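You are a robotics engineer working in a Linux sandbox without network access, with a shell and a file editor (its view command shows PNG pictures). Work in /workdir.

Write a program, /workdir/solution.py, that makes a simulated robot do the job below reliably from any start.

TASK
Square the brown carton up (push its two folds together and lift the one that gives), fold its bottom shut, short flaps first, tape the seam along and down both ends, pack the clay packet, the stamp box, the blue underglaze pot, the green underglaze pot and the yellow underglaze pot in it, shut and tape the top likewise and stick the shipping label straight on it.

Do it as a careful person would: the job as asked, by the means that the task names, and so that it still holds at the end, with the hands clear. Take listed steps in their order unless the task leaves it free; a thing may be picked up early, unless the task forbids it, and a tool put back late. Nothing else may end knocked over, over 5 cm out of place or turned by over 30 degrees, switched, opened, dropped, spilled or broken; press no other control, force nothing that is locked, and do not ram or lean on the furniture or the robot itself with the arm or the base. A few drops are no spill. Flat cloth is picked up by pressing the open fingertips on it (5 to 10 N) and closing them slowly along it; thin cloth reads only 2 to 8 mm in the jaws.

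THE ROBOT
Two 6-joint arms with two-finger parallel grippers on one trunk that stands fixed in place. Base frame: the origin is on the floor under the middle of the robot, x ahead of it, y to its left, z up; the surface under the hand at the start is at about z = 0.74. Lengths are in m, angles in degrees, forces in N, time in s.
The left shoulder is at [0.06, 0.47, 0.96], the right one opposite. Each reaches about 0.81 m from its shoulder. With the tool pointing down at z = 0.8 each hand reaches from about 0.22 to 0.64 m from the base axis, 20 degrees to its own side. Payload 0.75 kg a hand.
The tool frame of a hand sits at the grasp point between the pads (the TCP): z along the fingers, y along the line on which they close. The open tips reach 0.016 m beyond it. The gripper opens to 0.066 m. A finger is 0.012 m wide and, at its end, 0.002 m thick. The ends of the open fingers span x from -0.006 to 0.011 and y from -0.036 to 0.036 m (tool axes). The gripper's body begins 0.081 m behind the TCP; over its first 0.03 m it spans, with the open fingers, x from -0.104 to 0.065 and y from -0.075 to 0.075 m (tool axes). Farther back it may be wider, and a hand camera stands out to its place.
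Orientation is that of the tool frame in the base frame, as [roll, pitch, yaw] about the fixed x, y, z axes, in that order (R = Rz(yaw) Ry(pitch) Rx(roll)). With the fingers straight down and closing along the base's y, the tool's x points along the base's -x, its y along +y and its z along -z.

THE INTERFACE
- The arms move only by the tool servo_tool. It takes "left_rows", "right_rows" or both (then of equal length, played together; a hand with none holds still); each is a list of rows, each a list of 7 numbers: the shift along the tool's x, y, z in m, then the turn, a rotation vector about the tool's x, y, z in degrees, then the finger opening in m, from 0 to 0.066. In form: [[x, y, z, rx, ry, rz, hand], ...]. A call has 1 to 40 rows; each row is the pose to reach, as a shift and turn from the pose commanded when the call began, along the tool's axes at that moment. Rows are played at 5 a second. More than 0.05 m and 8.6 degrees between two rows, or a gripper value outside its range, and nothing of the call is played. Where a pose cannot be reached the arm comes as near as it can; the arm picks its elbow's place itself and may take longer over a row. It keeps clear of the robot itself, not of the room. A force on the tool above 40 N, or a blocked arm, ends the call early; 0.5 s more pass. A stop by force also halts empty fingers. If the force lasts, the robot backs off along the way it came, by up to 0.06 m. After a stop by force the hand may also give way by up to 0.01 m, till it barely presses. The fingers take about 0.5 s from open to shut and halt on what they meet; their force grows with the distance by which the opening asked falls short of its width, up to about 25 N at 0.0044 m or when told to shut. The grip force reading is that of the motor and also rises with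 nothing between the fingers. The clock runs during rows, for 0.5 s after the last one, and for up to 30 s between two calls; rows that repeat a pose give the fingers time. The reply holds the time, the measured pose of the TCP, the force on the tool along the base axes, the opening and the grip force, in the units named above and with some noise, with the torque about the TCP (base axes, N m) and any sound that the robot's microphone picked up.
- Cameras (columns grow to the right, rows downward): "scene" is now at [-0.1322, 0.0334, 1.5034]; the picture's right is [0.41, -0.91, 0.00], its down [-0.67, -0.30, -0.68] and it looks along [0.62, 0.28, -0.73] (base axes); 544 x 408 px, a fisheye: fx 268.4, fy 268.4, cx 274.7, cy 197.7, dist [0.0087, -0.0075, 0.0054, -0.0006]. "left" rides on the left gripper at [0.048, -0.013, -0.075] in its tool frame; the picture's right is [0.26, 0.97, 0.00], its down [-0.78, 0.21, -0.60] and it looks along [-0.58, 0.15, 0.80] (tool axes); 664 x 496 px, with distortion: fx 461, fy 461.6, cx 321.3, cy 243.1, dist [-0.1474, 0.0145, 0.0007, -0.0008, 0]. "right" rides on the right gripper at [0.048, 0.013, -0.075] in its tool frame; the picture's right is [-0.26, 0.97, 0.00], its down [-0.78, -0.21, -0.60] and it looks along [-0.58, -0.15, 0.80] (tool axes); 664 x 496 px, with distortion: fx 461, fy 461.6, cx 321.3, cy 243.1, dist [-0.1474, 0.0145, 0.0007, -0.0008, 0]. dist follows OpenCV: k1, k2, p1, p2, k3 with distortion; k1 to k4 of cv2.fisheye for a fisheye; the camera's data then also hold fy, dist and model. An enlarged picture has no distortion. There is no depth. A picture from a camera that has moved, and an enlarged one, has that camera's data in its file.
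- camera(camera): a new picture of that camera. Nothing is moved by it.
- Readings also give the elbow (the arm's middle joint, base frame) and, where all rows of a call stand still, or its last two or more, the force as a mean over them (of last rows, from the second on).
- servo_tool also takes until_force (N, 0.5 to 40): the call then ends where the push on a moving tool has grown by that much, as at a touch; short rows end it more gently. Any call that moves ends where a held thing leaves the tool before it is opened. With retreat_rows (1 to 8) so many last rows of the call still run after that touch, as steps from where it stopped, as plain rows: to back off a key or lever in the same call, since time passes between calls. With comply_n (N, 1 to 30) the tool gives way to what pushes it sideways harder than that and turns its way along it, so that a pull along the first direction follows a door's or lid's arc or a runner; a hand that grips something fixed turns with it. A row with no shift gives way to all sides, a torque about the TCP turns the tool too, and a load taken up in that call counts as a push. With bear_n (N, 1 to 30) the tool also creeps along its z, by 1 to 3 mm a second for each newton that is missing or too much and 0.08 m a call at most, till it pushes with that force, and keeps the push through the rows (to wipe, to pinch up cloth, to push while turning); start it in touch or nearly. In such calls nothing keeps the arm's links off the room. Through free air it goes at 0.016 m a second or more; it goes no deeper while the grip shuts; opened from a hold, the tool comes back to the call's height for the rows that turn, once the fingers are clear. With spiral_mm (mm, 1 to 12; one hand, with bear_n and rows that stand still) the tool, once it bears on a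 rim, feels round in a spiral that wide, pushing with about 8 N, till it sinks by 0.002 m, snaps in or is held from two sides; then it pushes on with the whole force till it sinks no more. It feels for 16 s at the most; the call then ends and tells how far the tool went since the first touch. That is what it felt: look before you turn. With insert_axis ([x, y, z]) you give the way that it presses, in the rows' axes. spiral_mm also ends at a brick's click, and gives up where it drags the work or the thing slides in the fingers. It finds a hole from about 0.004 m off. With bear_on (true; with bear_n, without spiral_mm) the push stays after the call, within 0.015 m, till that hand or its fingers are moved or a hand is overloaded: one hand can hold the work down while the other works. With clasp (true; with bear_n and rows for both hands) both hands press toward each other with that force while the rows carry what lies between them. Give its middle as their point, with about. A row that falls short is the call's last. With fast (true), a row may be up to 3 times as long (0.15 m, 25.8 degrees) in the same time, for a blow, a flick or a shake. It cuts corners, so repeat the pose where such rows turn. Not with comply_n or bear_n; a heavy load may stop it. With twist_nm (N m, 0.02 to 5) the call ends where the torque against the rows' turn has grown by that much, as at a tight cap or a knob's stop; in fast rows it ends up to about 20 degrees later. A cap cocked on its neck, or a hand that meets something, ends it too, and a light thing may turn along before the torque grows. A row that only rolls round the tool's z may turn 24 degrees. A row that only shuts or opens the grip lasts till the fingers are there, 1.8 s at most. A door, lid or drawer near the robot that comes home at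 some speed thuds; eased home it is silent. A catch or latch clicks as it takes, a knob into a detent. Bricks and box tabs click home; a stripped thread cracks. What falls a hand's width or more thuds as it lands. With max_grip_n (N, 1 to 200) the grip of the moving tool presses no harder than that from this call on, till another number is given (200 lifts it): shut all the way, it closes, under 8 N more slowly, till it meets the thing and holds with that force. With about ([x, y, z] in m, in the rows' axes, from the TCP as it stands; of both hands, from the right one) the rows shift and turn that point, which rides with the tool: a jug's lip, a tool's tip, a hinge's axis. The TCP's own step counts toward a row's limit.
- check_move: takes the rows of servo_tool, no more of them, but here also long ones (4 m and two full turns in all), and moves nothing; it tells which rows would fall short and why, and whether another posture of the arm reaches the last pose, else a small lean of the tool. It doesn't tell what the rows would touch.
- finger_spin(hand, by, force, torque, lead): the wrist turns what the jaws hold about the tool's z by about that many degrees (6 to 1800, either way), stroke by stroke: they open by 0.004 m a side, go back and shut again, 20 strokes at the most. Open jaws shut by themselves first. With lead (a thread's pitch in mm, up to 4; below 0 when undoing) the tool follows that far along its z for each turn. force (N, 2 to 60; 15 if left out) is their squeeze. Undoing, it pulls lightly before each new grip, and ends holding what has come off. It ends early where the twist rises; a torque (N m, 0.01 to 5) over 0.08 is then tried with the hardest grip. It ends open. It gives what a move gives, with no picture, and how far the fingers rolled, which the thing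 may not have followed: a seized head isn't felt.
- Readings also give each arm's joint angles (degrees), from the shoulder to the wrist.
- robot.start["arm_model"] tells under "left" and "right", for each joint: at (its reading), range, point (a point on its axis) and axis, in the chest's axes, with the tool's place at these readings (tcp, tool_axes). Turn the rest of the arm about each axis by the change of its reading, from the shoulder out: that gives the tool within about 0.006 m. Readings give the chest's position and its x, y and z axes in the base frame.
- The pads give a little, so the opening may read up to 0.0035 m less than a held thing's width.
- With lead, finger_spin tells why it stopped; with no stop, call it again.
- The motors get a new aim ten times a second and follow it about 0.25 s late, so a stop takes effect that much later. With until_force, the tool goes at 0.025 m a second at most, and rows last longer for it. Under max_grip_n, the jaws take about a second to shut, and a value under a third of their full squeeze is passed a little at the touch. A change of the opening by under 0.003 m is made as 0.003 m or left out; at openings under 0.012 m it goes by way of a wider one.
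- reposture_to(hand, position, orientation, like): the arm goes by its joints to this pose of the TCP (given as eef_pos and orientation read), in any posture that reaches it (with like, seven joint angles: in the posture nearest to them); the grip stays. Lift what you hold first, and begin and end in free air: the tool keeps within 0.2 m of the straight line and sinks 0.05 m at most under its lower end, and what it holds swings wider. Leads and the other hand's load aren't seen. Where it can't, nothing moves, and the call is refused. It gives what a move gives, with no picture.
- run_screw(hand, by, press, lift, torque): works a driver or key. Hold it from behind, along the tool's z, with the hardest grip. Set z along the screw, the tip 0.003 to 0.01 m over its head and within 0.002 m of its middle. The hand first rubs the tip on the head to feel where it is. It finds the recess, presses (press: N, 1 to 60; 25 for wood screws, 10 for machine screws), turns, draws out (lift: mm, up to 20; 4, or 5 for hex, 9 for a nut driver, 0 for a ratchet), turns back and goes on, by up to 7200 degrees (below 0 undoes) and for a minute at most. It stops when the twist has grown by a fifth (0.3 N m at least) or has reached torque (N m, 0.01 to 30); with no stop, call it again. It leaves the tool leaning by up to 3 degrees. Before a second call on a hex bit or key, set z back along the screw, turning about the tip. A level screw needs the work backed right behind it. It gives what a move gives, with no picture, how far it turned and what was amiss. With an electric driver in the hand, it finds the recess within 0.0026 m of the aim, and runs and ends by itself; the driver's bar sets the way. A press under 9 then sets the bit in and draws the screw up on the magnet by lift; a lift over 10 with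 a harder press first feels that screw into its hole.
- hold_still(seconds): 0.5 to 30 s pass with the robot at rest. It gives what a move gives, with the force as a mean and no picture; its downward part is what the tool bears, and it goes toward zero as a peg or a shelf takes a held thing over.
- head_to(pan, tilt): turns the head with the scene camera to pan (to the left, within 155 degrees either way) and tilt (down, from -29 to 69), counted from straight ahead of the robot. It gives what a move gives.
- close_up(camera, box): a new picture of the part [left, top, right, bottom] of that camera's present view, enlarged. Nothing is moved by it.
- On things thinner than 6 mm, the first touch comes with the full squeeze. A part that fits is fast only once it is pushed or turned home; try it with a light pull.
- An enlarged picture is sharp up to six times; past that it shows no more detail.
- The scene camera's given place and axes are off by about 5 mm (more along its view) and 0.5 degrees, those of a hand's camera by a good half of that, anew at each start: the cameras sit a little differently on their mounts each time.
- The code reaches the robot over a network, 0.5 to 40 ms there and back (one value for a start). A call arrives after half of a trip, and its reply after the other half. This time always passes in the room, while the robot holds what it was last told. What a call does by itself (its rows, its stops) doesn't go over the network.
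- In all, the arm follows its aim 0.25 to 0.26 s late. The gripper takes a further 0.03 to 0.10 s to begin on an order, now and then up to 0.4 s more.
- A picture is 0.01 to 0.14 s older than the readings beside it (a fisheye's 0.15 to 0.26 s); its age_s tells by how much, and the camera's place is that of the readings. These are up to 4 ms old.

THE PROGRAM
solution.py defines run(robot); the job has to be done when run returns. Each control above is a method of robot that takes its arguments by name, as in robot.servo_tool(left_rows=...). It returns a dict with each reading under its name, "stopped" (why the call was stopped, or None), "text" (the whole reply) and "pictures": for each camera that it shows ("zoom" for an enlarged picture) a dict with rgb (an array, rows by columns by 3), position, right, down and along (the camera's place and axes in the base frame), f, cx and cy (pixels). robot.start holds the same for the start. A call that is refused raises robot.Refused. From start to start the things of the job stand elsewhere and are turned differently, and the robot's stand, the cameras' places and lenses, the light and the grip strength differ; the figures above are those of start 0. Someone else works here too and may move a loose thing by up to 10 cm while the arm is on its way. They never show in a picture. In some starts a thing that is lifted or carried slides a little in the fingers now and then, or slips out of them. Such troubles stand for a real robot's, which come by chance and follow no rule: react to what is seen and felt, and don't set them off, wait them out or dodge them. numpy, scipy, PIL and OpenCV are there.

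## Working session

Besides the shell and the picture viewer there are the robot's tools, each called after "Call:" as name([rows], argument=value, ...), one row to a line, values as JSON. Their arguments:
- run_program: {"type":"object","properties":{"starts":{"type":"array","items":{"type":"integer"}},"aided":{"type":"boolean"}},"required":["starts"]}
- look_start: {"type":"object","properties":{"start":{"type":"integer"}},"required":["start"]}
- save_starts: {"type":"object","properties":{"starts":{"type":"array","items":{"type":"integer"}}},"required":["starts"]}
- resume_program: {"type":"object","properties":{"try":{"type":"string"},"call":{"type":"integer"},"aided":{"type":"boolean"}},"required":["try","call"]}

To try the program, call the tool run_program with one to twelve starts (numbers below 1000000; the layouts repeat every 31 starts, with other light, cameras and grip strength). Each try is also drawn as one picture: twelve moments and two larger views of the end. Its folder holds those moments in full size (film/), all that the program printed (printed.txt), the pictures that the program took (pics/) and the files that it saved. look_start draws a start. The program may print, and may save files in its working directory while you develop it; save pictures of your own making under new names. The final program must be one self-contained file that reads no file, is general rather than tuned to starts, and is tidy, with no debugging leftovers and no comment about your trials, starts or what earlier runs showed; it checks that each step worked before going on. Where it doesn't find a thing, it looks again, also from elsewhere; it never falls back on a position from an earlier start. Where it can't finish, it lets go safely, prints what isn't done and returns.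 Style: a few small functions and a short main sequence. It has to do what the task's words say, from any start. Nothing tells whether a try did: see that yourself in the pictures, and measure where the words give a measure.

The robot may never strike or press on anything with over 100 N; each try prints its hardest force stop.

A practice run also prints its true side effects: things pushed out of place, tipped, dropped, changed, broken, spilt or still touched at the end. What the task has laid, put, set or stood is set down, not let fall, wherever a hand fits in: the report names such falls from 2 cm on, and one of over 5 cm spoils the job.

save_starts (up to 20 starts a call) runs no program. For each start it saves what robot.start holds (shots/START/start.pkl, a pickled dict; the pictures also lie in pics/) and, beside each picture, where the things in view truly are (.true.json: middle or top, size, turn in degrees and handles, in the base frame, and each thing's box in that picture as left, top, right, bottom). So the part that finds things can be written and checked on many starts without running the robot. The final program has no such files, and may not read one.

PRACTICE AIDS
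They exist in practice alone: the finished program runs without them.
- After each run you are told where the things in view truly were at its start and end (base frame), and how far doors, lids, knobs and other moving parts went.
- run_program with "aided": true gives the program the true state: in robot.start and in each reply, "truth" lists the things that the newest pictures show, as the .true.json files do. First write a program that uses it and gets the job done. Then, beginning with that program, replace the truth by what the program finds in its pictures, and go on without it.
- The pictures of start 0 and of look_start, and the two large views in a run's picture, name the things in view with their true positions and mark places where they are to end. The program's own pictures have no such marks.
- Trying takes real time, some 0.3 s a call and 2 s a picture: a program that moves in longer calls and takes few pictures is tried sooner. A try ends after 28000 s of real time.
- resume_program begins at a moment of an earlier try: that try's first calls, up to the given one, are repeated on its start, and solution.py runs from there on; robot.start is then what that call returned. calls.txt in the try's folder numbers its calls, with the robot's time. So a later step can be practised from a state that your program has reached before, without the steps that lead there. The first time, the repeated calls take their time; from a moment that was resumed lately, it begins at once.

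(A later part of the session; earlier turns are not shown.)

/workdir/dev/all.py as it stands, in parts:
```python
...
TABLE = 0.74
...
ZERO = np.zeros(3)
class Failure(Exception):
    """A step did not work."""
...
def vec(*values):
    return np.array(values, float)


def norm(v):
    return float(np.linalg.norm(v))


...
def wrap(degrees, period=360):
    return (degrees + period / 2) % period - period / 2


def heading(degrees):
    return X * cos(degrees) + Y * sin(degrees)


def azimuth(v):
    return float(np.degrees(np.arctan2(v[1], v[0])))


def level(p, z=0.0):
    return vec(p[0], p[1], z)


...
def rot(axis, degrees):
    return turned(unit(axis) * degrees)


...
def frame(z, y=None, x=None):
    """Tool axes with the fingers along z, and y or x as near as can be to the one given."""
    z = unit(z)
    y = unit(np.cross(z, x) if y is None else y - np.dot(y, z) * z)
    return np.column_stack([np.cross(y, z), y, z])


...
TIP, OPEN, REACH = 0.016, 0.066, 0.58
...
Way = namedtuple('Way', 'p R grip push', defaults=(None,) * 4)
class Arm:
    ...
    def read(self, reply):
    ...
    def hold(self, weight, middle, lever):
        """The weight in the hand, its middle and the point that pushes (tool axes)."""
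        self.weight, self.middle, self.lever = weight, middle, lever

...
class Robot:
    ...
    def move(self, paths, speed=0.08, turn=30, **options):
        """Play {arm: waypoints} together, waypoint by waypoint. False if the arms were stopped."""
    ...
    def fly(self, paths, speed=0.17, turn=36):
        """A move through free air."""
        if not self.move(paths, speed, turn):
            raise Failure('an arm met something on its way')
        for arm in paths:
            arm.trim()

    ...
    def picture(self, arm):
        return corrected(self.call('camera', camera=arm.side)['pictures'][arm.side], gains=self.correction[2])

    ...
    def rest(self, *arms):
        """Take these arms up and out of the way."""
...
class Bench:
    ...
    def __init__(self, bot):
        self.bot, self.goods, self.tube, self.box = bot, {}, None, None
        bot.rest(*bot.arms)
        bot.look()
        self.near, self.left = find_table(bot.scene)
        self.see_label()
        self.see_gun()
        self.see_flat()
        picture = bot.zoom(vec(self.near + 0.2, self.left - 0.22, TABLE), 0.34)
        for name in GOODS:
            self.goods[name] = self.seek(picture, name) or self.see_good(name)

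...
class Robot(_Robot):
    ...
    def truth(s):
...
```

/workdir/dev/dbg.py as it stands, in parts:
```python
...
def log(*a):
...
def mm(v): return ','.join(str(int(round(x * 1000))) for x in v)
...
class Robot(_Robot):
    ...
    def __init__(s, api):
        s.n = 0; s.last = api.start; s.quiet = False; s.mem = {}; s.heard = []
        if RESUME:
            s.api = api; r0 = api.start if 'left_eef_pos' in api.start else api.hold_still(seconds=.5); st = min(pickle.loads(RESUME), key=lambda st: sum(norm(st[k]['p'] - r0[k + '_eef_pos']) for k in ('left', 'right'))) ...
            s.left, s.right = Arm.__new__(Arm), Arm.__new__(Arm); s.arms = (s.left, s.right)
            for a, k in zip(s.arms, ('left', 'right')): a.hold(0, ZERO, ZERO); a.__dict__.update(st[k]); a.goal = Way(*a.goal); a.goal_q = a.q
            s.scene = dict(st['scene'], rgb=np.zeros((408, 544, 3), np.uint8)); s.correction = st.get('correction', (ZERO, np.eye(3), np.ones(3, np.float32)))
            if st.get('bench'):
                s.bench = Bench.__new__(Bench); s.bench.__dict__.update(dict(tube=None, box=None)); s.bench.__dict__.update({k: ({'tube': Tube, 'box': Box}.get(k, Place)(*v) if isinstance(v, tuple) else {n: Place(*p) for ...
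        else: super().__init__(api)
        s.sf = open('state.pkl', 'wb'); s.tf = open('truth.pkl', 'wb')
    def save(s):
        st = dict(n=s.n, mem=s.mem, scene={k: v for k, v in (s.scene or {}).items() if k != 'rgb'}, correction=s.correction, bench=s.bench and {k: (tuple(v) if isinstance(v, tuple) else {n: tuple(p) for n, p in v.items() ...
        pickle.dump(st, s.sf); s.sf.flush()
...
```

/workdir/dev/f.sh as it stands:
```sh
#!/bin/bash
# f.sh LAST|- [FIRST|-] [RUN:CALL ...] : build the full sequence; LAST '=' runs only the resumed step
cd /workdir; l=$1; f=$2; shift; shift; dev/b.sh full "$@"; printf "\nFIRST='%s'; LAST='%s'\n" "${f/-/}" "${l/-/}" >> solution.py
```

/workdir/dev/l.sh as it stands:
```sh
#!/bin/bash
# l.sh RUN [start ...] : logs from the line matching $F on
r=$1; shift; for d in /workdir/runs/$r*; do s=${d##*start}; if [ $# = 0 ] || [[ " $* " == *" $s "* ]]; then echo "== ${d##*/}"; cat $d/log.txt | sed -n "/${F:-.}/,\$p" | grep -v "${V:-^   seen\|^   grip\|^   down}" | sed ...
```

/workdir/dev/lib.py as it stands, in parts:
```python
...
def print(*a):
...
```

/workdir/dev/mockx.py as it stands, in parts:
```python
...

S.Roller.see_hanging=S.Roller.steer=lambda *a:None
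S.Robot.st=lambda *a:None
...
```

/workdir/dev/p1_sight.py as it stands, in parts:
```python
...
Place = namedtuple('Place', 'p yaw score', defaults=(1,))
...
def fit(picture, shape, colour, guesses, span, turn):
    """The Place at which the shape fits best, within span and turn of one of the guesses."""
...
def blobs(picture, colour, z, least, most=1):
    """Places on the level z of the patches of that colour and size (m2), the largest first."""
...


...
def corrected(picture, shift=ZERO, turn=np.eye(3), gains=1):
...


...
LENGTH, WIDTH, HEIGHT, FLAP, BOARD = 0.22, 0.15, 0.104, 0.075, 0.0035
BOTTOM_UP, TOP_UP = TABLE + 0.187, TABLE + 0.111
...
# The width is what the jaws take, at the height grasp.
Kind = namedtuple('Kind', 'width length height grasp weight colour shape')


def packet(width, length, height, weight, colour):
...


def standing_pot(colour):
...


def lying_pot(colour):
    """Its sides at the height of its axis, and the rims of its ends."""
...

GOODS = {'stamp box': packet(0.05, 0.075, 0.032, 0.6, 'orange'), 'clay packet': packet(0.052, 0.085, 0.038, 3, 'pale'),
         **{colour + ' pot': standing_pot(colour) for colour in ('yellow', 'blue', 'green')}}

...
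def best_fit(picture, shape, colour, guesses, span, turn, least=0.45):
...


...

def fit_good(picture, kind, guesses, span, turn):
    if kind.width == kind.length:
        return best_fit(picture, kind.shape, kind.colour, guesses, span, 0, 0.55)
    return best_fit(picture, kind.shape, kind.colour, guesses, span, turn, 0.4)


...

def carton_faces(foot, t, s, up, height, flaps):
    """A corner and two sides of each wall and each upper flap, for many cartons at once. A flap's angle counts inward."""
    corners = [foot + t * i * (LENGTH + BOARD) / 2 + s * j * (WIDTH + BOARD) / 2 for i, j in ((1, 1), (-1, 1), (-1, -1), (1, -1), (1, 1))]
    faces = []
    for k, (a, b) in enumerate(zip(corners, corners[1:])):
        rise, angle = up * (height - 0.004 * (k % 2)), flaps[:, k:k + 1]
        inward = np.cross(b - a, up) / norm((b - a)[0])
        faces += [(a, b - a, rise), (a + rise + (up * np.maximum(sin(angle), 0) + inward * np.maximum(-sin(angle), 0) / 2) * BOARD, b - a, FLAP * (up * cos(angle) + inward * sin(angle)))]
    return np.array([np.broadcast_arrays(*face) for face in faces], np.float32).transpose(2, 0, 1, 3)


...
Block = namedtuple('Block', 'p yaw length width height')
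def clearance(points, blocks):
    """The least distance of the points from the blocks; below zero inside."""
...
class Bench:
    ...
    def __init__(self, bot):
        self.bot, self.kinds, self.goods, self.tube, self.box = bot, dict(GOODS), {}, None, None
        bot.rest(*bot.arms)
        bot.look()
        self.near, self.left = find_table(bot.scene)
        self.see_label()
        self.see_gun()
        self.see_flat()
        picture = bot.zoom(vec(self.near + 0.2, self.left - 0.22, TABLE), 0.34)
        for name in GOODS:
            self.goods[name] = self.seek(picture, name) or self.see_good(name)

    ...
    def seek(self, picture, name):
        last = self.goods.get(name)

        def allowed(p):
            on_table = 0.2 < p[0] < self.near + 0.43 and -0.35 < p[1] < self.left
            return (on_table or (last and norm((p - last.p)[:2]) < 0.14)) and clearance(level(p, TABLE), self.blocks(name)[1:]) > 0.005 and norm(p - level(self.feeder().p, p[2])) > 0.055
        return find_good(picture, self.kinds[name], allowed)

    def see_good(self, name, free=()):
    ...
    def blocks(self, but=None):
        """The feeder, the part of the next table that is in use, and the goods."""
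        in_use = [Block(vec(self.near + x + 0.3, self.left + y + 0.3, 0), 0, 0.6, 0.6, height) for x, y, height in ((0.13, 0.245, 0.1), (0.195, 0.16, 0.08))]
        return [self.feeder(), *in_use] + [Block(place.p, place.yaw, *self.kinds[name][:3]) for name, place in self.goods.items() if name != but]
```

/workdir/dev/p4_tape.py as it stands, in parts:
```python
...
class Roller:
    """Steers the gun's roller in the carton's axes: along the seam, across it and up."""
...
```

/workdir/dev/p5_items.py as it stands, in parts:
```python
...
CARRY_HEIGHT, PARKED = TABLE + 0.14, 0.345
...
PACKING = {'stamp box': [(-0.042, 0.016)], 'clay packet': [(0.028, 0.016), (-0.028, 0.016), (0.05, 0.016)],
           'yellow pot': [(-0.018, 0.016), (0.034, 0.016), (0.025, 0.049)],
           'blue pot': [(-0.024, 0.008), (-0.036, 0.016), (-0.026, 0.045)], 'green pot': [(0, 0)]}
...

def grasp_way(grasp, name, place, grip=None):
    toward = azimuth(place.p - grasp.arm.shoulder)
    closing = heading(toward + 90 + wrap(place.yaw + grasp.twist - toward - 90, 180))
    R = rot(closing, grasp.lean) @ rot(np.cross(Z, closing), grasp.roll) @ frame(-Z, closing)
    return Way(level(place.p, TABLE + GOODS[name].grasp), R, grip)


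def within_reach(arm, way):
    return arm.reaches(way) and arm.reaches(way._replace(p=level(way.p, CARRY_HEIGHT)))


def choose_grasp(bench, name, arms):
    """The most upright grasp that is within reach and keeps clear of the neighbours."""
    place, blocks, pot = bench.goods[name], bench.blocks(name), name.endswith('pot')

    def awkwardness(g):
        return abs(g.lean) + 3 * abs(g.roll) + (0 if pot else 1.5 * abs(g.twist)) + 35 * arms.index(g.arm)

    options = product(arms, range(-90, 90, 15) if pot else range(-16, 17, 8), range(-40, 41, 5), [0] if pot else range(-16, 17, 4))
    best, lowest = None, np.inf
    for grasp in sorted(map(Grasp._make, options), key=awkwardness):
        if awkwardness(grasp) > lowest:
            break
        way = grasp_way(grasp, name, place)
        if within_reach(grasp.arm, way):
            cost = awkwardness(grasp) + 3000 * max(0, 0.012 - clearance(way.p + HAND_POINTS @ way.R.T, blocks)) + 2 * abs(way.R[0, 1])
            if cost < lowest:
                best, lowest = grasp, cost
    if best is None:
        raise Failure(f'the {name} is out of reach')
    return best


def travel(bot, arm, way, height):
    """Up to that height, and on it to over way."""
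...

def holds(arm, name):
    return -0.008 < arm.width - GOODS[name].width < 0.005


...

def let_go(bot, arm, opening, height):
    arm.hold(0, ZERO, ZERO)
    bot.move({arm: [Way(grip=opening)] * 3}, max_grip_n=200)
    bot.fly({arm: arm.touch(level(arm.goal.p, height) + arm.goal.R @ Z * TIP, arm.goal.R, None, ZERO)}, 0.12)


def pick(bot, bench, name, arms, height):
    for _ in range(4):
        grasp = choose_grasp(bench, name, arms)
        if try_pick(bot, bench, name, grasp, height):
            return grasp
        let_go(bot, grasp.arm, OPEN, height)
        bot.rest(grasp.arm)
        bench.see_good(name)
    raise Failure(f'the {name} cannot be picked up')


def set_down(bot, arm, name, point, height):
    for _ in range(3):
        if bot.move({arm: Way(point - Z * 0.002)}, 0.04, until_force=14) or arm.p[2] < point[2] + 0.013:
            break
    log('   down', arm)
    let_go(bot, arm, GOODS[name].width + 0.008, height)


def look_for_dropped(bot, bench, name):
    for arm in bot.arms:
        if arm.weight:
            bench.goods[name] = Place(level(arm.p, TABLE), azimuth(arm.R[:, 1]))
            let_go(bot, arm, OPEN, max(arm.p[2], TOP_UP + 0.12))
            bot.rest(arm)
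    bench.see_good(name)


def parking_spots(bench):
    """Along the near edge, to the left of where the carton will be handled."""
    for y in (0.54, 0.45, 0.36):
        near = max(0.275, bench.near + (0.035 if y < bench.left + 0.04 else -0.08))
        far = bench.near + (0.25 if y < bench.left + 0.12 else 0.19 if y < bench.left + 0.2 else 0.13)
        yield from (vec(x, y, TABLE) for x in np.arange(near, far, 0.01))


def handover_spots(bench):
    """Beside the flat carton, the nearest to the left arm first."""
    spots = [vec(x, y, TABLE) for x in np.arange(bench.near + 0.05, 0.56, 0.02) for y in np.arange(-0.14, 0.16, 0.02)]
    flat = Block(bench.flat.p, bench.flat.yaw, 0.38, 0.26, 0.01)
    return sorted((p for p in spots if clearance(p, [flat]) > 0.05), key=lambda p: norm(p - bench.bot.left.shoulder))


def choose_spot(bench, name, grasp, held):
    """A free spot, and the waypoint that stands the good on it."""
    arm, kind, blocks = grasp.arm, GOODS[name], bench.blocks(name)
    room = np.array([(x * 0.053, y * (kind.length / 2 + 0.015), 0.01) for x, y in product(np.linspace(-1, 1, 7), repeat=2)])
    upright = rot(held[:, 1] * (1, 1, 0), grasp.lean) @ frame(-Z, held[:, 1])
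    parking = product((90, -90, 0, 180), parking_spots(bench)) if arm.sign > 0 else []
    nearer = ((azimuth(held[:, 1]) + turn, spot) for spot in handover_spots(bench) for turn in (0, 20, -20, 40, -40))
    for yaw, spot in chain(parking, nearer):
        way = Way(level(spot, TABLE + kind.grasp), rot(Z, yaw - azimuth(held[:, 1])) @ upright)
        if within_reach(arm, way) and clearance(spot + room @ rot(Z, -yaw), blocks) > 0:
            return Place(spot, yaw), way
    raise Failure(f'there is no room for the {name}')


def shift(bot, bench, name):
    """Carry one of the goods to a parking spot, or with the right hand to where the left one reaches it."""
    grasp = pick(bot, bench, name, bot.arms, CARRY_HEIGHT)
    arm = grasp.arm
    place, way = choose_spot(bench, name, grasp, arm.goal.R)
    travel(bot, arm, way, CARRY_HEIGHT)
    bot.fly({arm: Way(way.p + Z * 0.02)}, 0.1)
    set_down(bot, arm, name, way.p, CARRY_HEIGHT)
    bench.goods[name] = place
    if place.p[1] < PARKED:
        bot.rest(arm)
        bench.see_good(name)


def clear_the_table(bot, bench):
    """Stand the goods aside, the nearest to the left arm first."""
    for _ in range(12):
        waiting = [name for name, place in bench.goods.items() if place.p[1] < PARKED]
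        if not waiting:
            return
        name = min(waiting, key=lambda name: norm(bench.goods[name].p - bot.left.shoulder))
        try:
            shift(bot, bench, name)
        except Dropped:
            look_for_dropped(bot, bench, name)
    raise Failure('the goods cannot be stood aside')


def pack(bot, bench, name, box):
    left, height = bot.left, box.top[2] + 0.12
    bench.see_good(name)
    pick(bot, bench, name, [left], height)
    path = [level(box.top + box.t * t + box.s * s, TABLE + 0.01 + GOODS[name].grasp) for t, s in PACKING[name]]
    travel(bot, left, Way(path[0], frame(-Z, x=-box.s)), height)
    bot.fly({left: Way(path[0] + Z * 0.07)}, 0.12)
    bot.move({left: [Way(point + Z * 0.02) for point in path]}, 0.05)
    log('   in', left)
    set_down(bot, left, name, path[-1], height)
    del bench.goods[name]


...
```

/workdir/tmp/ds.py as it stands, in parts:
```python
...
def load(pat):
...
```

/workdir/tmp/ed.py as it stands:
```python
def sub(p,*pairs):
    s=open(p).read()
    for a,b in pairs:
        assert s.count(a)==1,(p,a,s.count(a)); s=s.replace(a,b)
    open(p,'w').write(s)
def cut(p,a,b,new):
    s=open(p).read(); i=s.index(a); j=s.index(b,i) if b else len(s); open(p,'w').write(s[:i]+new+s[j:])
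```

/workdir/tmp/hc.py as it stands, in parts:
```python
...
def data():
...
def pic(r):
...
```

```bash
cd /workdir && ls runs/106_start2 runs/106_start2/pics | head -60; dev/l.sh 106 2 | head -40; cat dev/mock.py | head -80; cat dev/m.py dev/b.sh
```

```text
runs/106_start2:
calls.txt
film
film.png
log.txt
pics
printed.txt
solution.py
state.pkl
truth.pkl

runs/106_start2/pics:
000_left.json
000_left.png
000_right.json
000_right.png
000_scene.json
000_scene.png
005_scene.json
005_scene.png
006_zoom.json
006_zoom.png
007_zoom.json
007_zoom.png
008_zoom.json
008_zoom.png
009_zoom.json
009_zoom.png
013_left.json
013_left.png
027_zoom.json
027_zoom.png
029_scene.json
029_scene.png
030_zoom.json
030_zoom.png
033_left.json
033_left.png
049_left.json
049_left.png
055_zoom.json
055_zoom.png
059_left.json
059_left.png
065_zoom.json
065_zoom.png
069_left.json
069_left.png
075_zoom.json
075_zoom.png
079_left.json
079_left.png
094_left.json
094_left.png
109_left.json
109_left.png
123_zoom.json
123_zoom.png
131_zoom.json
131_zoom.png
== 106_start2
## clear 8
   ! 17 clear_the_table>shift>fly stopped in row 5 (left hand): the held thing left the tool
17 L p274,540,796 e0,0,0 r0,0,0 f1,-1,2 w10 |
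   ! 95 clear_the_table>shift>set_down stopped in row 3 (left hand): the force on the tool changed by as much as was asked
95 L p373,362,773 e0,0,0 r0,0,0 f1,1,1 w49 |
## open 97
100 flat 110,-101,0 -81
107 flat 10,-1,0 -77
114 flat 8,-3,0 -77
121 flat 8,-3,0 -77
128 flat 9,-2,0 -77
FAILURE the flat carton cannot be slid into place [('main', 1907), ('open_carton', 956), ('bring_flat_in', 879)]
# kinematic dry run of solution.py with layouts as perception: mock.py STARTS [q]
import sys,os,pickle,runpy,numpy as np,importlib.util,time
from scipy.spatial.transform import Rotation as Ro
os.chdir('/workdir/tmp'); spec=importlib.util.spec_from_file_location('sol','/workdir/solution.py'); S=importlib.util.module_from_spec(spec); spec.loader.exec_module(S); g=S.__dict__
Ls=pickle.load(open('layouts.pkl','rb'))
class Api:
    def __init__(s,n):
        s.start=pickle.load(open(f'/workdir/shots/{n}/start.pkl','rb')); s.t=0
        s.k={k:g['Arm'](k,s.start) for k in('left','right')}
        s.c={k:(a.p,a.R) for k,a in s.k.items()}; s.w={k:.066 for k in s.k}
        if g.get('RESUME'):
            st=pickle.loads(g['RESUME'])
            for k in s.k: s.c[k]=st[k]['command']; s.k[k].q=st[k]['q']
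    def reply(s):
        r=dict(stopped=None,text='',pictures={})
        for k,(p,R) in s.c.items():
            q=s.k[k].solve(p,R,s.k[k].q); s.k[k].q=s.k[k].q if q is None else q
            r.update({k+'_eef_pos':p,k+'_orientation':Ro.from_matrix(R).as_euler('xyz',degrees=True),k+'_contact_force':np.zeros(3),k+'_width':s.w[k],k+'_joint angles':np.insert(s.k[k].q,2,0)})
        return r
    def servo_tool(s,**kw):
        for k in s.k:
            rows=kw.get(k+'_rows')
            if rows:
                assert len(rows)<=40,len(rows); a=np.array([[0]*7]+rows,float); assert a[1:,6].min()>=0 and a[:,6].max()<=.066
                assert np.linalg.norm(np.diff(a[:,:3],axis=0),axis=1).max()<=.05
                Q=Ro.from_rotvec(a[:,3:6],degrees=True); m=np.degrees((Q[:-1].inv()*Q[1:]).magnitude()).max(); assert m<=8.6,m
                p,R=s.c[k]; lo=999; fast=0
                for row,Qi in zip(a[1:],Q[1:]):
                    q=s.k[k].solve(p+R@row[:3],R@Qi.as_matrix(),s.k[k].q)
                    if q is not None: fast=max(fast,abs(q-s.k[k].q).max()); s.k[k].q=q; lo=min(lo,abs(q[4]))
                if fast>25: g['log']('   ! wrist',k,'min q5',round(lo),'step',round(fast),where())
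                s.c[k]=(p+R@a[-1,:3],R@Q[-1].as_matrix()); s.w[k]=a[-1,6]; n=len(rows)
        s.t+=n/5+.5
        return s.reply()
    def __getattr__(s,n): return lambda **kw:s.reply()
def where():
    import traceback; return [(f.name,f.lineno) for f in traceback.extract_stack() if 'solution' in f.filename and f.name not in('run','main','play','move','call','fly','swing','<genexpr>')]
def patch(l):
    P=lambda v:S.Place(*v)
    def init(s,bot):
        s.bot=bot; bot.rest(*bot.arms); s.near,s.left=l['table']; s.label=P(l['label']); s.flat=P(l['flat']); s.goods={k:P(v) for k,v in l['goods'].items()}; s.gun=P(l['gun'] or (S.vec(.564,-.617,.769),-2))
    S.Bench.__init__=init; S.Bench.see_good=lambda s,n,*a:s.goods[n]; S.Bench.see_flat=lambda s:s.flat; S.Bench.see_gun=lambda s:s.gun
    S.Robot.zoom=S.Robot.picture=S.Robot.look=S.Robot.snap=lambda *a:None
    S.fit_good=lambda pic,name,gs,*a:gs[0]; S.holds=lambda *a:True; S.Arm.trim=lambda s:None; S.Arm.compensate0=getattr(S.Arm,'compensate0',S.Arm.compensate)
    def comp(s,way): s.compensate0(way); return way.p,way.R
    S.Arm.compensate=comp
    if os.path.exists('/workdir/dev/mockx.py'): exec(open('/workdir/dev/mockx.py').read(),dict(S=S,l=l,np=np))
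for n in (range(31) if sys.argv[1]=='all' else eval(sys.argv[1]+',')):
    patch(Ls[n]); S.LOG=None; api=Api(n); g['run'](api); S.LOG and S.LOG.close()
    t=open('log.txt').read().split('\n'); pat=tuple(os.environ.get('G','').split('|')) if os.environ.get('G') else ()
    print(n,f'{api.t:.0f}s',*[l for l in t if l.startswith(('   !','FAIL')+pat) or (len(sys.argv)>2 and l[:1].isdigit())],sep='\n' if len(sys.argv)>2 else ' ')
#!/usr/bin/env python3
# montage: m.py RUN [cols] [size] [filter...]  -> tmp/m.png
import sys,glob,cv2,numpy as np,os
run=sys.argv[1]
cv2.imwrite('/workdir/tmp/m.png',np.zeros((8,8,3),np.uint8))
d=sorted(glob.glob(f'/workdir/runs/{run}*'),key=os.path.getmtime)[-1] if run!='-' else sorted(glob.glob('/workdir/runs/*'),key=os.path.getmtime)[-1]
cols=int(sys.argv[2]) if len(sys.argv)>2 else 3
S=int(sys.argv[3]) if len(sys.argv)>3 else 500
fs=[f for f in sorted(glob.glob(d+'/pics/*.png')) if not os.path.basename(f).startswith('000')]
fl=sys.argv[4:]
def ok(f):
    b=os.path.basename(f); n=int(b.split('_')[0])
    if not fl: return 'scene' not in b
    nums=[x for x in fl if x[0].isdigit()]; cams=[x for x in fl if not x[0].isdigit()]
    a=not nums or any((int(x.split('-')[0])<=n<=int(x.split('-')[-1])) for x in nums)
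    return a and (any(c in b for c in cams) if cams else True)
ims=[]
for f in fs:
    if not ok(f): continue
    i=cv2.imread(f); k=S/max(i.shape[:2]); i=cv2.resize(i,None,fx=k,fy=k,interpolation=cv2.INTER_AREA if k<1 else cv2.INTER_CUBIC)
    cv2.putText(i,os.path.basename(f)[:-4],(4,16),0,0.55,(0,255,255),2); ims.append(i)
H=max(i.shape[0] for i in ims)
ims=[np.pad(i,((0,H-i.shape[0]),(0,S-i.shape[1]),(0,0))) for i in ims]
while len(ims)%cols: ims.append(ims[0]*0)
cv2.imwrite('/workdir/tmp/m.png',np.vstack([np.hstack(ims[r:r+cols]) for r in range(0,len(ims),cols)]))
print(d,len(ims))
#!/bin/bash
# b.sh NAME [RUN:CALL ...]   (the state that matches the resumed readings is picked)
cd /workdir; n=$1; shift; cat dev/p?_*.py dev/dbg.py > dev/all.py; cat dev/all.py dev/$n.py > solution.py
if [ -n "$1" ]; then python3 - "$@" <<'PY'
import sys,glob,pickle
out=[]
for a in sys.argv[1:]:
    r,c=a.split(':'); d=sorted(glob.glob(f'/workdir/runs/{r}*'))[0]
    f=open(d+'/state.pkl','rb'); st=[]
    while True:
        try: st.append(pickle.load(f))
        except EOFError: break
    out.append([x for x in st if x['n']==int(c)][-1]); print(d,c,out[-1]['mem'].get('step'))
open('/workdir/solution.py','a').write(f'\nRESUME = {pickle.dumps(out)!r}\n')
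PY
fi
python3 -m py_compile solution.py
```

```bash
cd /workdir && python3 - <<'E'
import cv2,numpy as np
d='runs/106_start2/pics/'
ims=[cv2.imread(d+f) for f in ('013_left.png','027_zoom.png','030_zoom.png','033_left.png','049_left.png','055_zoom.png')]
ims=[cv2.resize(i,(500,int(500*i.shape[0]/i.shape[1]))) for i in ims]
H=max(i.shape[0] for i in ims); ims=[np.pad(i,((0,H-i.shape[0]),(0,0),(0,0))) for i in ims]
cv2.imwrite('tmp/m.png',np.vstack([np.hstack(ims[:3]),np.hstack(ims[3:])]))
E
V=xxx dev/l.sh 106 2 | head -20
```

```text
== 106_start2
## clear 8
   seen blue pot (-90, 0, 0) ('-4,-5,0', 0, (0.8))
   grip blue pot 0.0393
   ! 17 clear_the_table>shift>fly stopped in row 5 (left hand): the held thing left the tool
17 L p274,540,796 e0,0,0 r0,0,0 f1,-1,2 w10 |
   seen yellow pot (-90, 0, 0) ('-1,-3,0', 0, (0.83))
   grip yellow pot 0.0395
   down L p365,540,777 e0,-1,1 r0,0,0 f1,-2,4 w40 |
   seen clay packet (0, 0, 0) None
   seen clay packet (0, 0, 0) None
   seen clay packet (0, 0, 0) None
   seen clay packet (0, 0, 0) ('3,8,0', 4, (0.4))
   grip clay packet 0.052
   down L p384,449,769 e-1,-1,0 r0,0,1 f0,0,3 w52 |
   seen green pot (-90, 0, 0) ('-2,-6,0', 0, (0.71))
   grip green pot 0.0405
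   down L p465,450,780 e0,0,4 r0,0,0 f-5,0,9 w40 |
   seen stamp box (0, -15, 0) ('0,-6,0', 3, (0.56))
   grip stamp box 0.049
```

View /workdir/tmp/m.png

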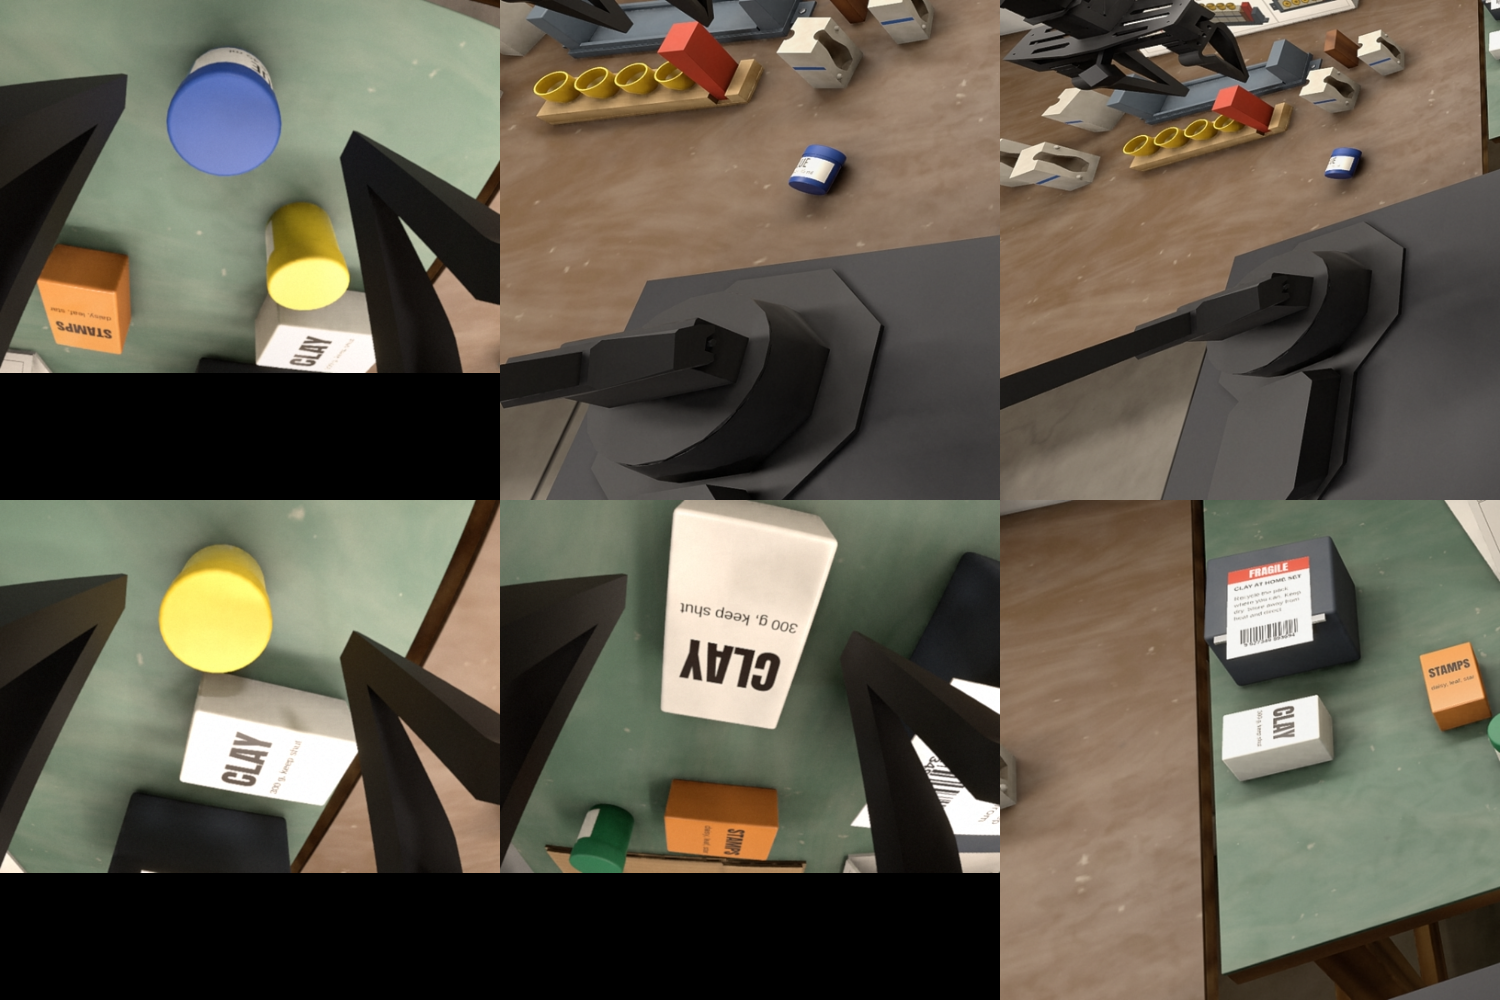

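```bash
cd /workdir && cat tmp/hc.py; python3 - <<'E'
import pickle,glob
f=open('runs/106_start2/truth.pkl','rb'); 
while True:
    try: r=pickle.load(f)
    except EOFError: break
    if r['n'] in (27,30): print(r['n'],[t for t in r['truth'] if 'blue' in t['name']])
E
```

```text
import sys,pickle,glob,os
exec(open('dev/p0_base.py').read()+open('dev/p1_sight.py').read())
log=lambda *a:0
def data():
    if os.path.exists('tmp/hc.pkl') and not os.environ.get('NEW'): return pickle.load(open('tmp/hc.pkl','rb'))
    D=[]
    for d in sorted(glob.glob('runs/*')):
        if int(d[5:8])<68 or not os.path.exists(d+'/truth.pkl'): continue
        f=open(d+'/truth.pkl','rb')
        while 1:
            try: r=pickle.load(f)
            except Exception: break
            if r['cam'] not in('left','right') or not r['truth'] or not r['correction']: continue
            tcp=r['arms'][r['cam']=='right'][0]
            c=[(norm(np.array(t['centre'])-tcp),t) for t in r['truth'] if t['name'].replace(' underglaze','') in GOODS]
            if c and min(c,key=lambda x:x[0])[0]<.085: D.append((d[5:],r,min(c,key=lambda x:x[0])[1]))
    pickle.dump(D,open('tmp/hc.pkl','wb')); return D
def pic(r):
    p=dict(r['pic'],rgb=cv2.imdecode(r['pic']['rgb'],1)); return corrected(p,gains=r['correction'][2])
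if __name__=='__main__':
  ims=[]
  for d,r,t in data():
    n=t['name'].replace(' underglaze','')
    if sys.argv[1] not in n: continue
    p=pic(r); g=Place(level(t['centre'],TABLE),t['yaw']+90*(t['size'][0]>t['size'][1])); k=GOODS[n]
    s=fit(p,cuboid(k.width,k.length,k.height),k.colour,[g],.02,10) if 'pot' not in n else fit(p,disc(k.width/2,Z*(TABLE+k.height)),k.colour,[g],.02,0)
    print(f"{d}:{r['n']} {s.score:.2f} {((s.p-g.p)[:2]*1000).round()} {s.yaw-g.yaw:.0f};",end=' ')
    if s.score<float(sys.argv[2]):
        im=p['rgb'].astype(np.uint8)[...,::-1].copy(); im[coloured(p,k.colour)]=im[coloured(p,k.colour)]*(1,.7,1)
        for u in project(p,placed(cuboid(k.width,k.length,k.height).points,np.array([s.yaw]))[0]+level(s.p)): cv2.circle(im,tuple(u.astype(int).tolist()),3,(0,0,255),-1)
        cv2.putText(im,d,(5,30),0,1,(0,255,255),2); ims.append(cv2.resize(im,(332,248)))
  ims=ims[-8:]; ims+=[ims[0]*0]*(-len(ims)%4); cv2.imwrite('tmp/m.png',np.vstack([np.hstack(ims[i:i+4]) for i in range(0,len(ims),4)]))
```

```bash
cd /workdir && cat > tmp/lp.py <<'E'
import sys,pickle,glob,time
exec(open('tmp/hc.py').read().split("if __name__")[0])
def recs(d):
    f=open(d+'/truth.pkl','rb')
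    while 1:
        try: yield pickle.load(f)
        except Exception: return
def zp(r): return corrected(dict(r['pic'],rgb=cv2.imdecode(r['pic']['rgb'],1)),*r['correction'])
def both(p,col,gs,span):
    a=fit(p,standing_pot(col).shape,col,gs,span,0); b=fit(p,lying_pot(col).shape,col,gs,span,90); return a,b
for r in recs('runs/106_start2'):
    if r['n'] in(27,30):
        p=zp(r); gs=[g for g in blobs(p,'blue',TABLE+.03,.0002,.008) if norm((g.p-vec(.3,.54,0))[:2])<.14]; t=time.time(); print(r['n'],gs,both(p,'blue',gs,.02),time.time()-t, [t['name'] for t in r['truth']][:3])
k=0
for d in sorted(glob.glob('runs/10[4-6]*')):
    for r in recs(d):
        if r['cam']=='zoom' and r['truth'] and (r['n']==9 or 280<r['n']<380):
            p=zp(r)
            for t in r['truth']:
                if 'pot' in t['name'] and 'underg' in t['name'] and (t['centre'][1]>.3 or r['n']==9):
                    col=t['name'].split()[0]; gs=[g for g in blobs(p,col,TABLE+.03,.0004,.008) if norm((g.p-t['centre'])[:2])<.04]
                    if gs: a,b=both(p,col,gs,.02); print(f"{col[0]} {a.score:.2f}/{b.score:.2f}",end='; ')
print()
for d,r,t in data()[::3]:
    if 'pot' in t['name']:
        col=t['name'].split()[0]; a,b=both(pic(r),col,[Place(level(t['centre'],TABLE),0)],.02); print(f"{col[0]} {a.score:.2f}/{b.score:.2f}",end='; ')
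E
python3 tmp/lp.py
```

```text
b 0.81/0.60; g 0.76/0.60; y 0.56/0.45; b 0.80/0.59; g 0.75/0.60; y 0.57/0.55; b 0.81/0.60; g 0.76/0.57; g 0.76/0.57; b 0.80/0.60; g 0.77/0.63; y 0.82/0.60; b 0.79/0.64; g 0.76/0.63; g 0.76/0.58; b 0.80/0.58; g 0.75/0.58; y 0.64/0.58; b 0.81/0.61; g 0.76/0.59; b 0.81/0.58; g 0.76/0.56; y 0.66/0.59; b 0.81/0.57; g 0.75/0.57; y 0.67/0.58; b 0.80/0.59; g 0.75/0.59; y 0.57/0.55; b 0.81/0.60; g 0.76/0.57; g 0.75/0.56; b 0.78/0.60; g 0.76/0.56; y 0.81/0.58; b 0.79/0.61; g 0.77/0.56; y 0.82/0.60; b 0.79/0.60; g 0.77/0.56; y 0.81/0.59; b 0.78/0.60; g 0.77/0.57; g 0.77/0.56; 
b 0.72/0.45; y 0.76/0.50; g 0.75/0.49; y 0.83/0.44; g 0.71/0.42; b 0.74/0.52; y 0.84/0.46; g 0.70/0.42; y 0.85/0.49; y 0.83/0.44; b 0.79/0.47; b 0.80/0.45; y 0.82/0.58; y 0.77/0.55; y 0.83/0.44; b 0.70/0.46; g 0.72/0.42; y 0.83/0.46; g 0.71/0.42; g 0.71/0.42; b 0.73/0.50; g 0.71/0.42; b 0.80/0.46; y 0.83/0.45; y 0.79/0.53; b 0.79/0.45; y 0.81/0.46; g 0.72/0.42; b 0.80/0.45; g 0.57/0.43; y 0.83/0.45; y 0.82/0.45; g 0.72/0.43; y 0.80/0.48; y 0.83/0.46; y 0.81/0.45; b 0.79/0.44; y 0.82/0.45; g 0.72/0.42; b 0.82/0.44; g 0.78/0.42; y 0.82/0.46; g 0.71/0.43; y 0.78/0.45; g 0.76/0.42; b 0.78/0.44; b 0.72/0.42; b 0.79/0.46; y 0.81/0.45; y 0.78/0.50; y 0.82/0.46; g 0.77/0.43; y 0.83/0.45; b 0.74/0.51; y 0.82/0.45; g 0.78/0.43; g 0.74/0.46; g 0.78/0.44; y 0.85/0.48; y 0.83/0.45; y 0.78/0.53; y 0.82/0.45; y 0.82/0.45; 
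```

```bash
cd /workdir && sed -i "s/if r\['n'\] in(27,30):/if r['cam']=='zoom' and 18<r['n']<33:/; s/^k=0/sys.exit()/" tmp/lp.py && python3 tmp/lp.py; sed -n 15,32p runs/106_start2/calls.txt | cut -c1-100
```

```text
22 [Place(p=array([0.33661785, 0.5227539 , 0.77      ]), yaw=0, score=1), Place(p=array([0.29954218, 0.53200019, 0.77      ]), yaw=0, score=1)] (Place(p=array([0.301248, 0.518106, 0.74    ]), yaw=np.float64(0.0), score=np.float64(0.5494424730539322)), Place(p=array([0.31953 , 0.527856, 0.74    ]), yaw=np.float64(75.80545), score=np.float64(0.6085866119931727))) 0.558927059173584 ['brown carton', 'clay packet', 'brown carton inside']
25 [Place(p=array([0.33674538, 0.51787109, 0.77      ]), yaw=0, score=1), Place(p=array([0.29973103, 0.52702266, 0.77      ]), yaw=0, score=1)] (Place(p=array([0.303144, 0.514348, 0.74    ]), yaw=np.float64(0.0), score=np.float64(0.5980942219495773)), Place(p=array([0.318012, 0.521904, 0.74    ]), yaw=np.float64(72.107623), score=np.float64(0.6278833930983263))) 0.41568779945373535 ['brown carton', 'clay packet', 'brown carton inside']
15 18.3 s servo_tool
16 22.1 s servo_tool
17 24.1 s servo_tool
18 25.3 s servo_tool
19 27.4 s servo_tool
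20 28.3 s servo_tool
21 29.5 s servo_tool
22 29.5 s close_up
23 30.8 s head_to
24 30.8 s camera
25 30.9 s close_up
26 34.1 s servo_tool
27 35.1 s servo_tool
28 35.1 s camera
29 36.0 s servo_tool
30 37.3 s servo_tool
31 40.2 s servo_tool
32 41.7 s servo_tool
```

```bash
cd /workdir && python3 - <<'E'
exec(open('tmp/ed.py').read())
p='dev/p1_sight.py'
sub(p,("""Kind = namedtuple('Kind', 'width length height grasp weight colour shape')
""","""Kind = namedtuple('Kind', 'width length height grasp weight colour shape')
Good = namedtuple('Good', 'p yaw score kind')
"""),
("""GOODS = {'stamp box': packet(0.05, 0.075, 0.032, 0.6, 'orange'), 'clay packet': packet(0.052, 0.085, 0.038, 3, 'pale'),
         **{colour + ' pot': standing_pot(colour) for colour in ('yellow', 'blue', 'green')}}""",
"""GOODS = {'stamp box': [packet(0.05, 0.075, 0.032, 0.6, 'orange')], 'clay packet': [packet(0.052, 0.085, 0.038, 3, 'pale')],
         **{colour + ' pot': [standing_pot(colour), lying_pot(colour)] for colour in ('yellow', 'blue', 'green')}}"""),
("self.bot, self.kinds, self.goods, self.tube, self.box = bot, dict(GOODS), {}, None, None","self.bot, self.goods, self.tube, self.box = bot, {}, None, None"),
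("return find_good(picture, self.kinds[name], allowed)","return find_good(picture, GOODS[name] if last else GOODS[name][:1], allowed)"),
("[Block(place.p, place.yaw, *self.kinds[name][:3]) for name, place in self.goods.items() if name != but]","[Block(good.p, good.yaw, *good.kind[:3]) for name, good in self.goods.items() if name != but]"))
cut(p,"def fit_good(","def carton_faces",'''def is_round(kind):
    return kind.width == kind.length


def fit_good(picture, kinds, guesses, span, expected=None):
    """The one of these kinds that fits best; the expected one is turned much as the guess says."""
    found = []
    for kind in kinds:
        turn, least = (0, 0.55) if is_round(kind) else (10 if kind is expected else 90, 0.4)
        place = best_fit(picture, kind.shape, kind.colour, guesses, span, turn, least)
        found += [Good(*place, kind)] if place else []
    return max(found, key=lambda good: good.score, default=None)


def find_good(picture, kinds, allowed):
    """Where one of the goods is, among the points that are allowed."""
    orange, colour = kinds[0].colour == 'orange', kinds[0].colour.replace('pale', 'white')
    guesses = [g for g in blobs(picture, colour, TABLE + 0.03, 0.0002 if orange else 0.0003, 0.008) if allowed(g.p)]
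    return fit_good(picture, kinds, guesses, 0.04 if orange else 0.02)


''')
p='dev/p5_items.py'
cut(p,"def grasp_way(","def within_reach",'''def grasp_way(grasp, good, grip=None):
    toward = azimuth(good.p - grasp.arm.shoulder)
    closing = heading(toward + 90 + wrap(good.yaw + grasp.twist - toward - 90, 180))
    R = rot(closing, grasp.lean) @ rot(np.cross(Z, closing), grasp.roll) @ frame(-Z, closing)
    return Way(level(good.p, TABLE + good.kind.grasp), R, grip)


''')
sub(p,("place, blocks, pot = bench.goods[name], bench.blocks(name), name.endswith('pot')","good, blocks, pot = bench.goods[name], bench.blocks(name), is_round(bench.goods[name].kind)"),
("way = grasp_way(grasp, name, place)\n","way = grasp_way(grasp, good)\n"))
cut(p,"def holds(","def let_go(",'''def holds(arm, kind):
    return -0.008 < arm.width - kind.width < 0.005


def look_closely(bot, arm, way, name, good, height):
    travel(bot, arm, way, height)
    bot.fly({arm: Way(way.p - way.R @ vec(-0.012, 0, 0.04) + Z * abs(way.R[2, 0]) * 0.03)})
    seen = fit_good(bot.picture(arm), GOODS[name], [good], 0.02, good.kind)
    log('   seen', name, seen and (mm(seen.p - good.p), round(seen.yaw - good.yaw), round(seen.score, 2), seen.kind.height))
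    return seen


def lift(bot, arm, way, kind, height):
    """Close the jaws at way. True if they come up with a thing of that kind."""
    bot.fly({arm: way._replace(p=way.p - way.R @ Z * 0.04)}, 0.1)
    if not bot.move({arm: way}, 0.06) or norm(arm.p - way.p) > 0.009:
        log('   off', arm)
        return False
    bot.move({arm: [Way(grip=0)] * 6}, max_grip_n=18)
    log('   grip', arm.width)
    if not holds(arm, kind):
        return False
    arm.hold(kind.weight, ZERO, ZERO)
    drawn = way.p - way.R @ Z * 0.04
    return bot.move({arm: [Way(drawn), Way(level(drawn, height))]}, 0.12) and holds(arm, kind)


''')
cut(p,"def pick(","def handover_spots",'''def pick(bot, bench, name, arms, height):
    for _ in range(6):
        good, grasp = bench.goods[name], choose_grasp(bench, name, arms)
        arm, way = grasp.arm, grasp_way(grasp, good, OPEN)
        seen = look_closely(bot, arm, way, name, good, height)
        if seen and seen.kind is not good.kind:
            bench.goods[name] = seen
        elif seen and lift(bot, arm, Way(level(seen.p, way.p[2]), rot(Z, seen.yaw - good.yaw) @ way.R), good.kind, height):
            return grasp
        else:
            let_go(bot, arm, OPEN, height)
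            bot.rest(arm)
            bench.see_good(name)
    raise Failure(f'the {name} cannot be picked up')


def set_down(bot, arm, kind, point, height):
    for _ in range(3):
        if bot.move({arm: Way(point - Z * 0.002)}, 0.04, until_force=14) or arm.p[2] < point[2] + 0.013:
            break
    log('   down', arm)
    let_go(bot, arm, kind.width + 0.008, height)


def look_for_dropped(bot, bench, name):
    for arm in bot.arms:
        if arm.weight:
            bench.goods[name] = bench.goods[name]._replace(p=level(arm.p, TABLE))
            let_go(bot, arm, OPEN, max(arm.p[2], TOP_UP + 0.12))
            bot.rest(arm)
    bench.see_good(name)


def parking_spots(bench):
    """Along the near edge, to the left of where the carton will be handled."""
    for y in (0.54, 0.45, 0.36):
        near = max(0.275, bench.near + (0.035 if y < bench.left + 0.04 else -0.08))
        yield from (vec(x, y, TABLE) for x in np.arange(near, bench.near + 0.25, 0.01))


''')
sub(p,("arm, kind, blocks = grasp.arm, GOODS[name], bench.blocks(name)","arm, kind, blocks = grasp.arm, bench.goods[name].kind, bench.blocks(name)"),
("return Place(spot, yaw), way","return Good(spot, yaw, 1, kind), way"),
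("    place, way = choose_spot(","    good, way = choose_spot("),
("""    set_down(bot, arm, name, way.p, CARRY_HEIGHT)
    bench.goods[name] = place
    if place.p[1] < PARKED:""","""    set_down(bot, arm, good.kind, way.p, CARRY_HEIGHT)
    bench.goods[name] = good
    if good.p[1] < PARKED:"""),
("for name, place in bench.goods.items() if place.p[1] < PARKED]","for name, good in bench.goods.items() if good.p[1] < PARKED]"),
("""    path = [level(box.top + box.t * t + box.s * s, TABLE + 0.01 + GOODS[name].grasp) for t, s in PACKING[name]]""",
"""    kind = bench.goods[name].kind
    path = [level(box.top + box.t * t + box.s * s, TABLE + 0.01 + kind.grasp) for t, s in PACKING[name]]"""),
("set_down(bot, left, name, path[-1], height)","set_down(bot, left, kind, path[-1], height)"),
("""        except Dropped:
            look_for_dropped(bot, bench, name)
    if bench.goods:""","""        except Dropped:
            if clearance(level(bot.left.p, TABLE), [Block(bench.box.top, azimuth(bench.box.t), LENGTH, WIDTH, HEIGHT)]) < -0.01:
                let_go(bot, bot.left, bench.goods.pop(name).kind.width, TOP_UP + 0.12)
            else:
                look_for_dropped(bot, bench, name)
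    if bench.goods:"""))
sub('dev/dbg.py',("{n: Place(*p) for n, p in v.items()}","{n: Good(*p[:3], GOODS[n][p[3] if len(p) > 3 else 0]) for n, p in v.items()}"),
("{n: tuple(p) for n, p in v.items()}","{n: (*p[:3], int(p.kind is not GOODS[n][0])) for n, p in v.items()}"))
sub('dev/mock.py',("s.goods={k:P(v) for k,v in l['goods'].items()}","s.goods={k:S.Good(*P(v),S.GOODS[k][0]) for k,v in l['goods'].items()}"))
sub('dev/mockx.py',("S.Roller.see_hanging=S.Roller.steer=lambda *a:None","S.Roller.see_hanging=S.Roller.see_roller=lambda *a,**k:None"))
E
dev/f.sh clear - && dev/k.sh all
```

```text
16 229s FAILURE the goods cannot be stood aside [('main', 2010), ('clear_the_table', 1742)]
21 241s FAILURE the goods cannot be stood aside [('main', 2010), ('clear_the_table', 1742)]
ok 0:94s 1:112s 2:96s 3:96s 4:90s 5:90s 6:93s 7:87s 8:89s 9:116s 10:84s 11:91s 12:119s 13:92s 14:89s 15:94s 17:99s 18:125s 19:92s 20:117s 22:90s 23:96s 24:89s 25:94s 26:87s 27:91s 28:115s 29:88s 30:88s
```

```bash
cd /workdir && python3 - <<'E'
import pickle,numpy as np
Ls=pickle.load(open('tmp/layouts.pkl','rb'))
for n in range(31):
    l=Ls[n]; print(n,np.round(l['table'],3),'label',np.round(l['label'][0][:2],2),end=' | ')
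    if n%3==2: print()
E
```

```text
0 [0.34  0.336] label [0.69 0.2 ] | 1 [0.244 0.336] label [0.56 0.17] | 2 [0.292 0.288] label [0.62 0.2 ] | 
3 [0.244 0.336] label [0.63 0.1 ] | 4 [0.292 0.34 ] label [0.64 0.14] | 5 [0.244 0.388] label [0.57 0.18] | 
6 [0.244 0.288] label [0.59 0.1 ] | 7 [0.24  0.388] label [0.59 0.27] | 8 [0.24  0.284] label [0.58 0.09] | 
9 [0.24  0.288] label [0.62 0.1 ] | 10 [0.22  0.336] label [0.55 0.13] | 11 [0.24  0.288] label [0.54 0.19] | 
12 [0.344 0.24 ] label [0.58 0.  ] | 13 [0.292 0.392] label [0.68 0.18] | 14 [0.244 0.34 ] label [0.6  0.17] | 
15 [0.292 0.288] label [0.62 0.13] | 16 [0.24  0.236] label [0.58 0.04] | 17 [0.24  0.288] label [0.6  0.14] | 
18 [0.292 0.24 ] label [0.63 0.09] | 19 [0.24  0.336] label [0.62 0.11] | 20 [0.224 0.288] label [0.55 0.1 ] | 
21 [0.24  0.188] label [0.55 0.03] | 22 [0.244 0.388] label [0.61 0.18] | 23 [0.244 0.288] label [0.62 0.06] | 
24 [0.24  0.388] label [0.58 0.15] | 25 [0.292 0.34 ] label [0.66 0.11] | 26 [0.244 0.34 ] label [0.59 0.22] | 
27 [0.292 0.34 ] label [0.64 0.14] | 28 [0.24 0.24] label [0.61 0.08] | 29 [0.292 0.388] label [0.65 0.25] | 
30 [0.292 0.388] label [0.64 0.19] | 12:- park poses that do not occlude scene cam: (.3,+-.47,1.05) DOWN
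```

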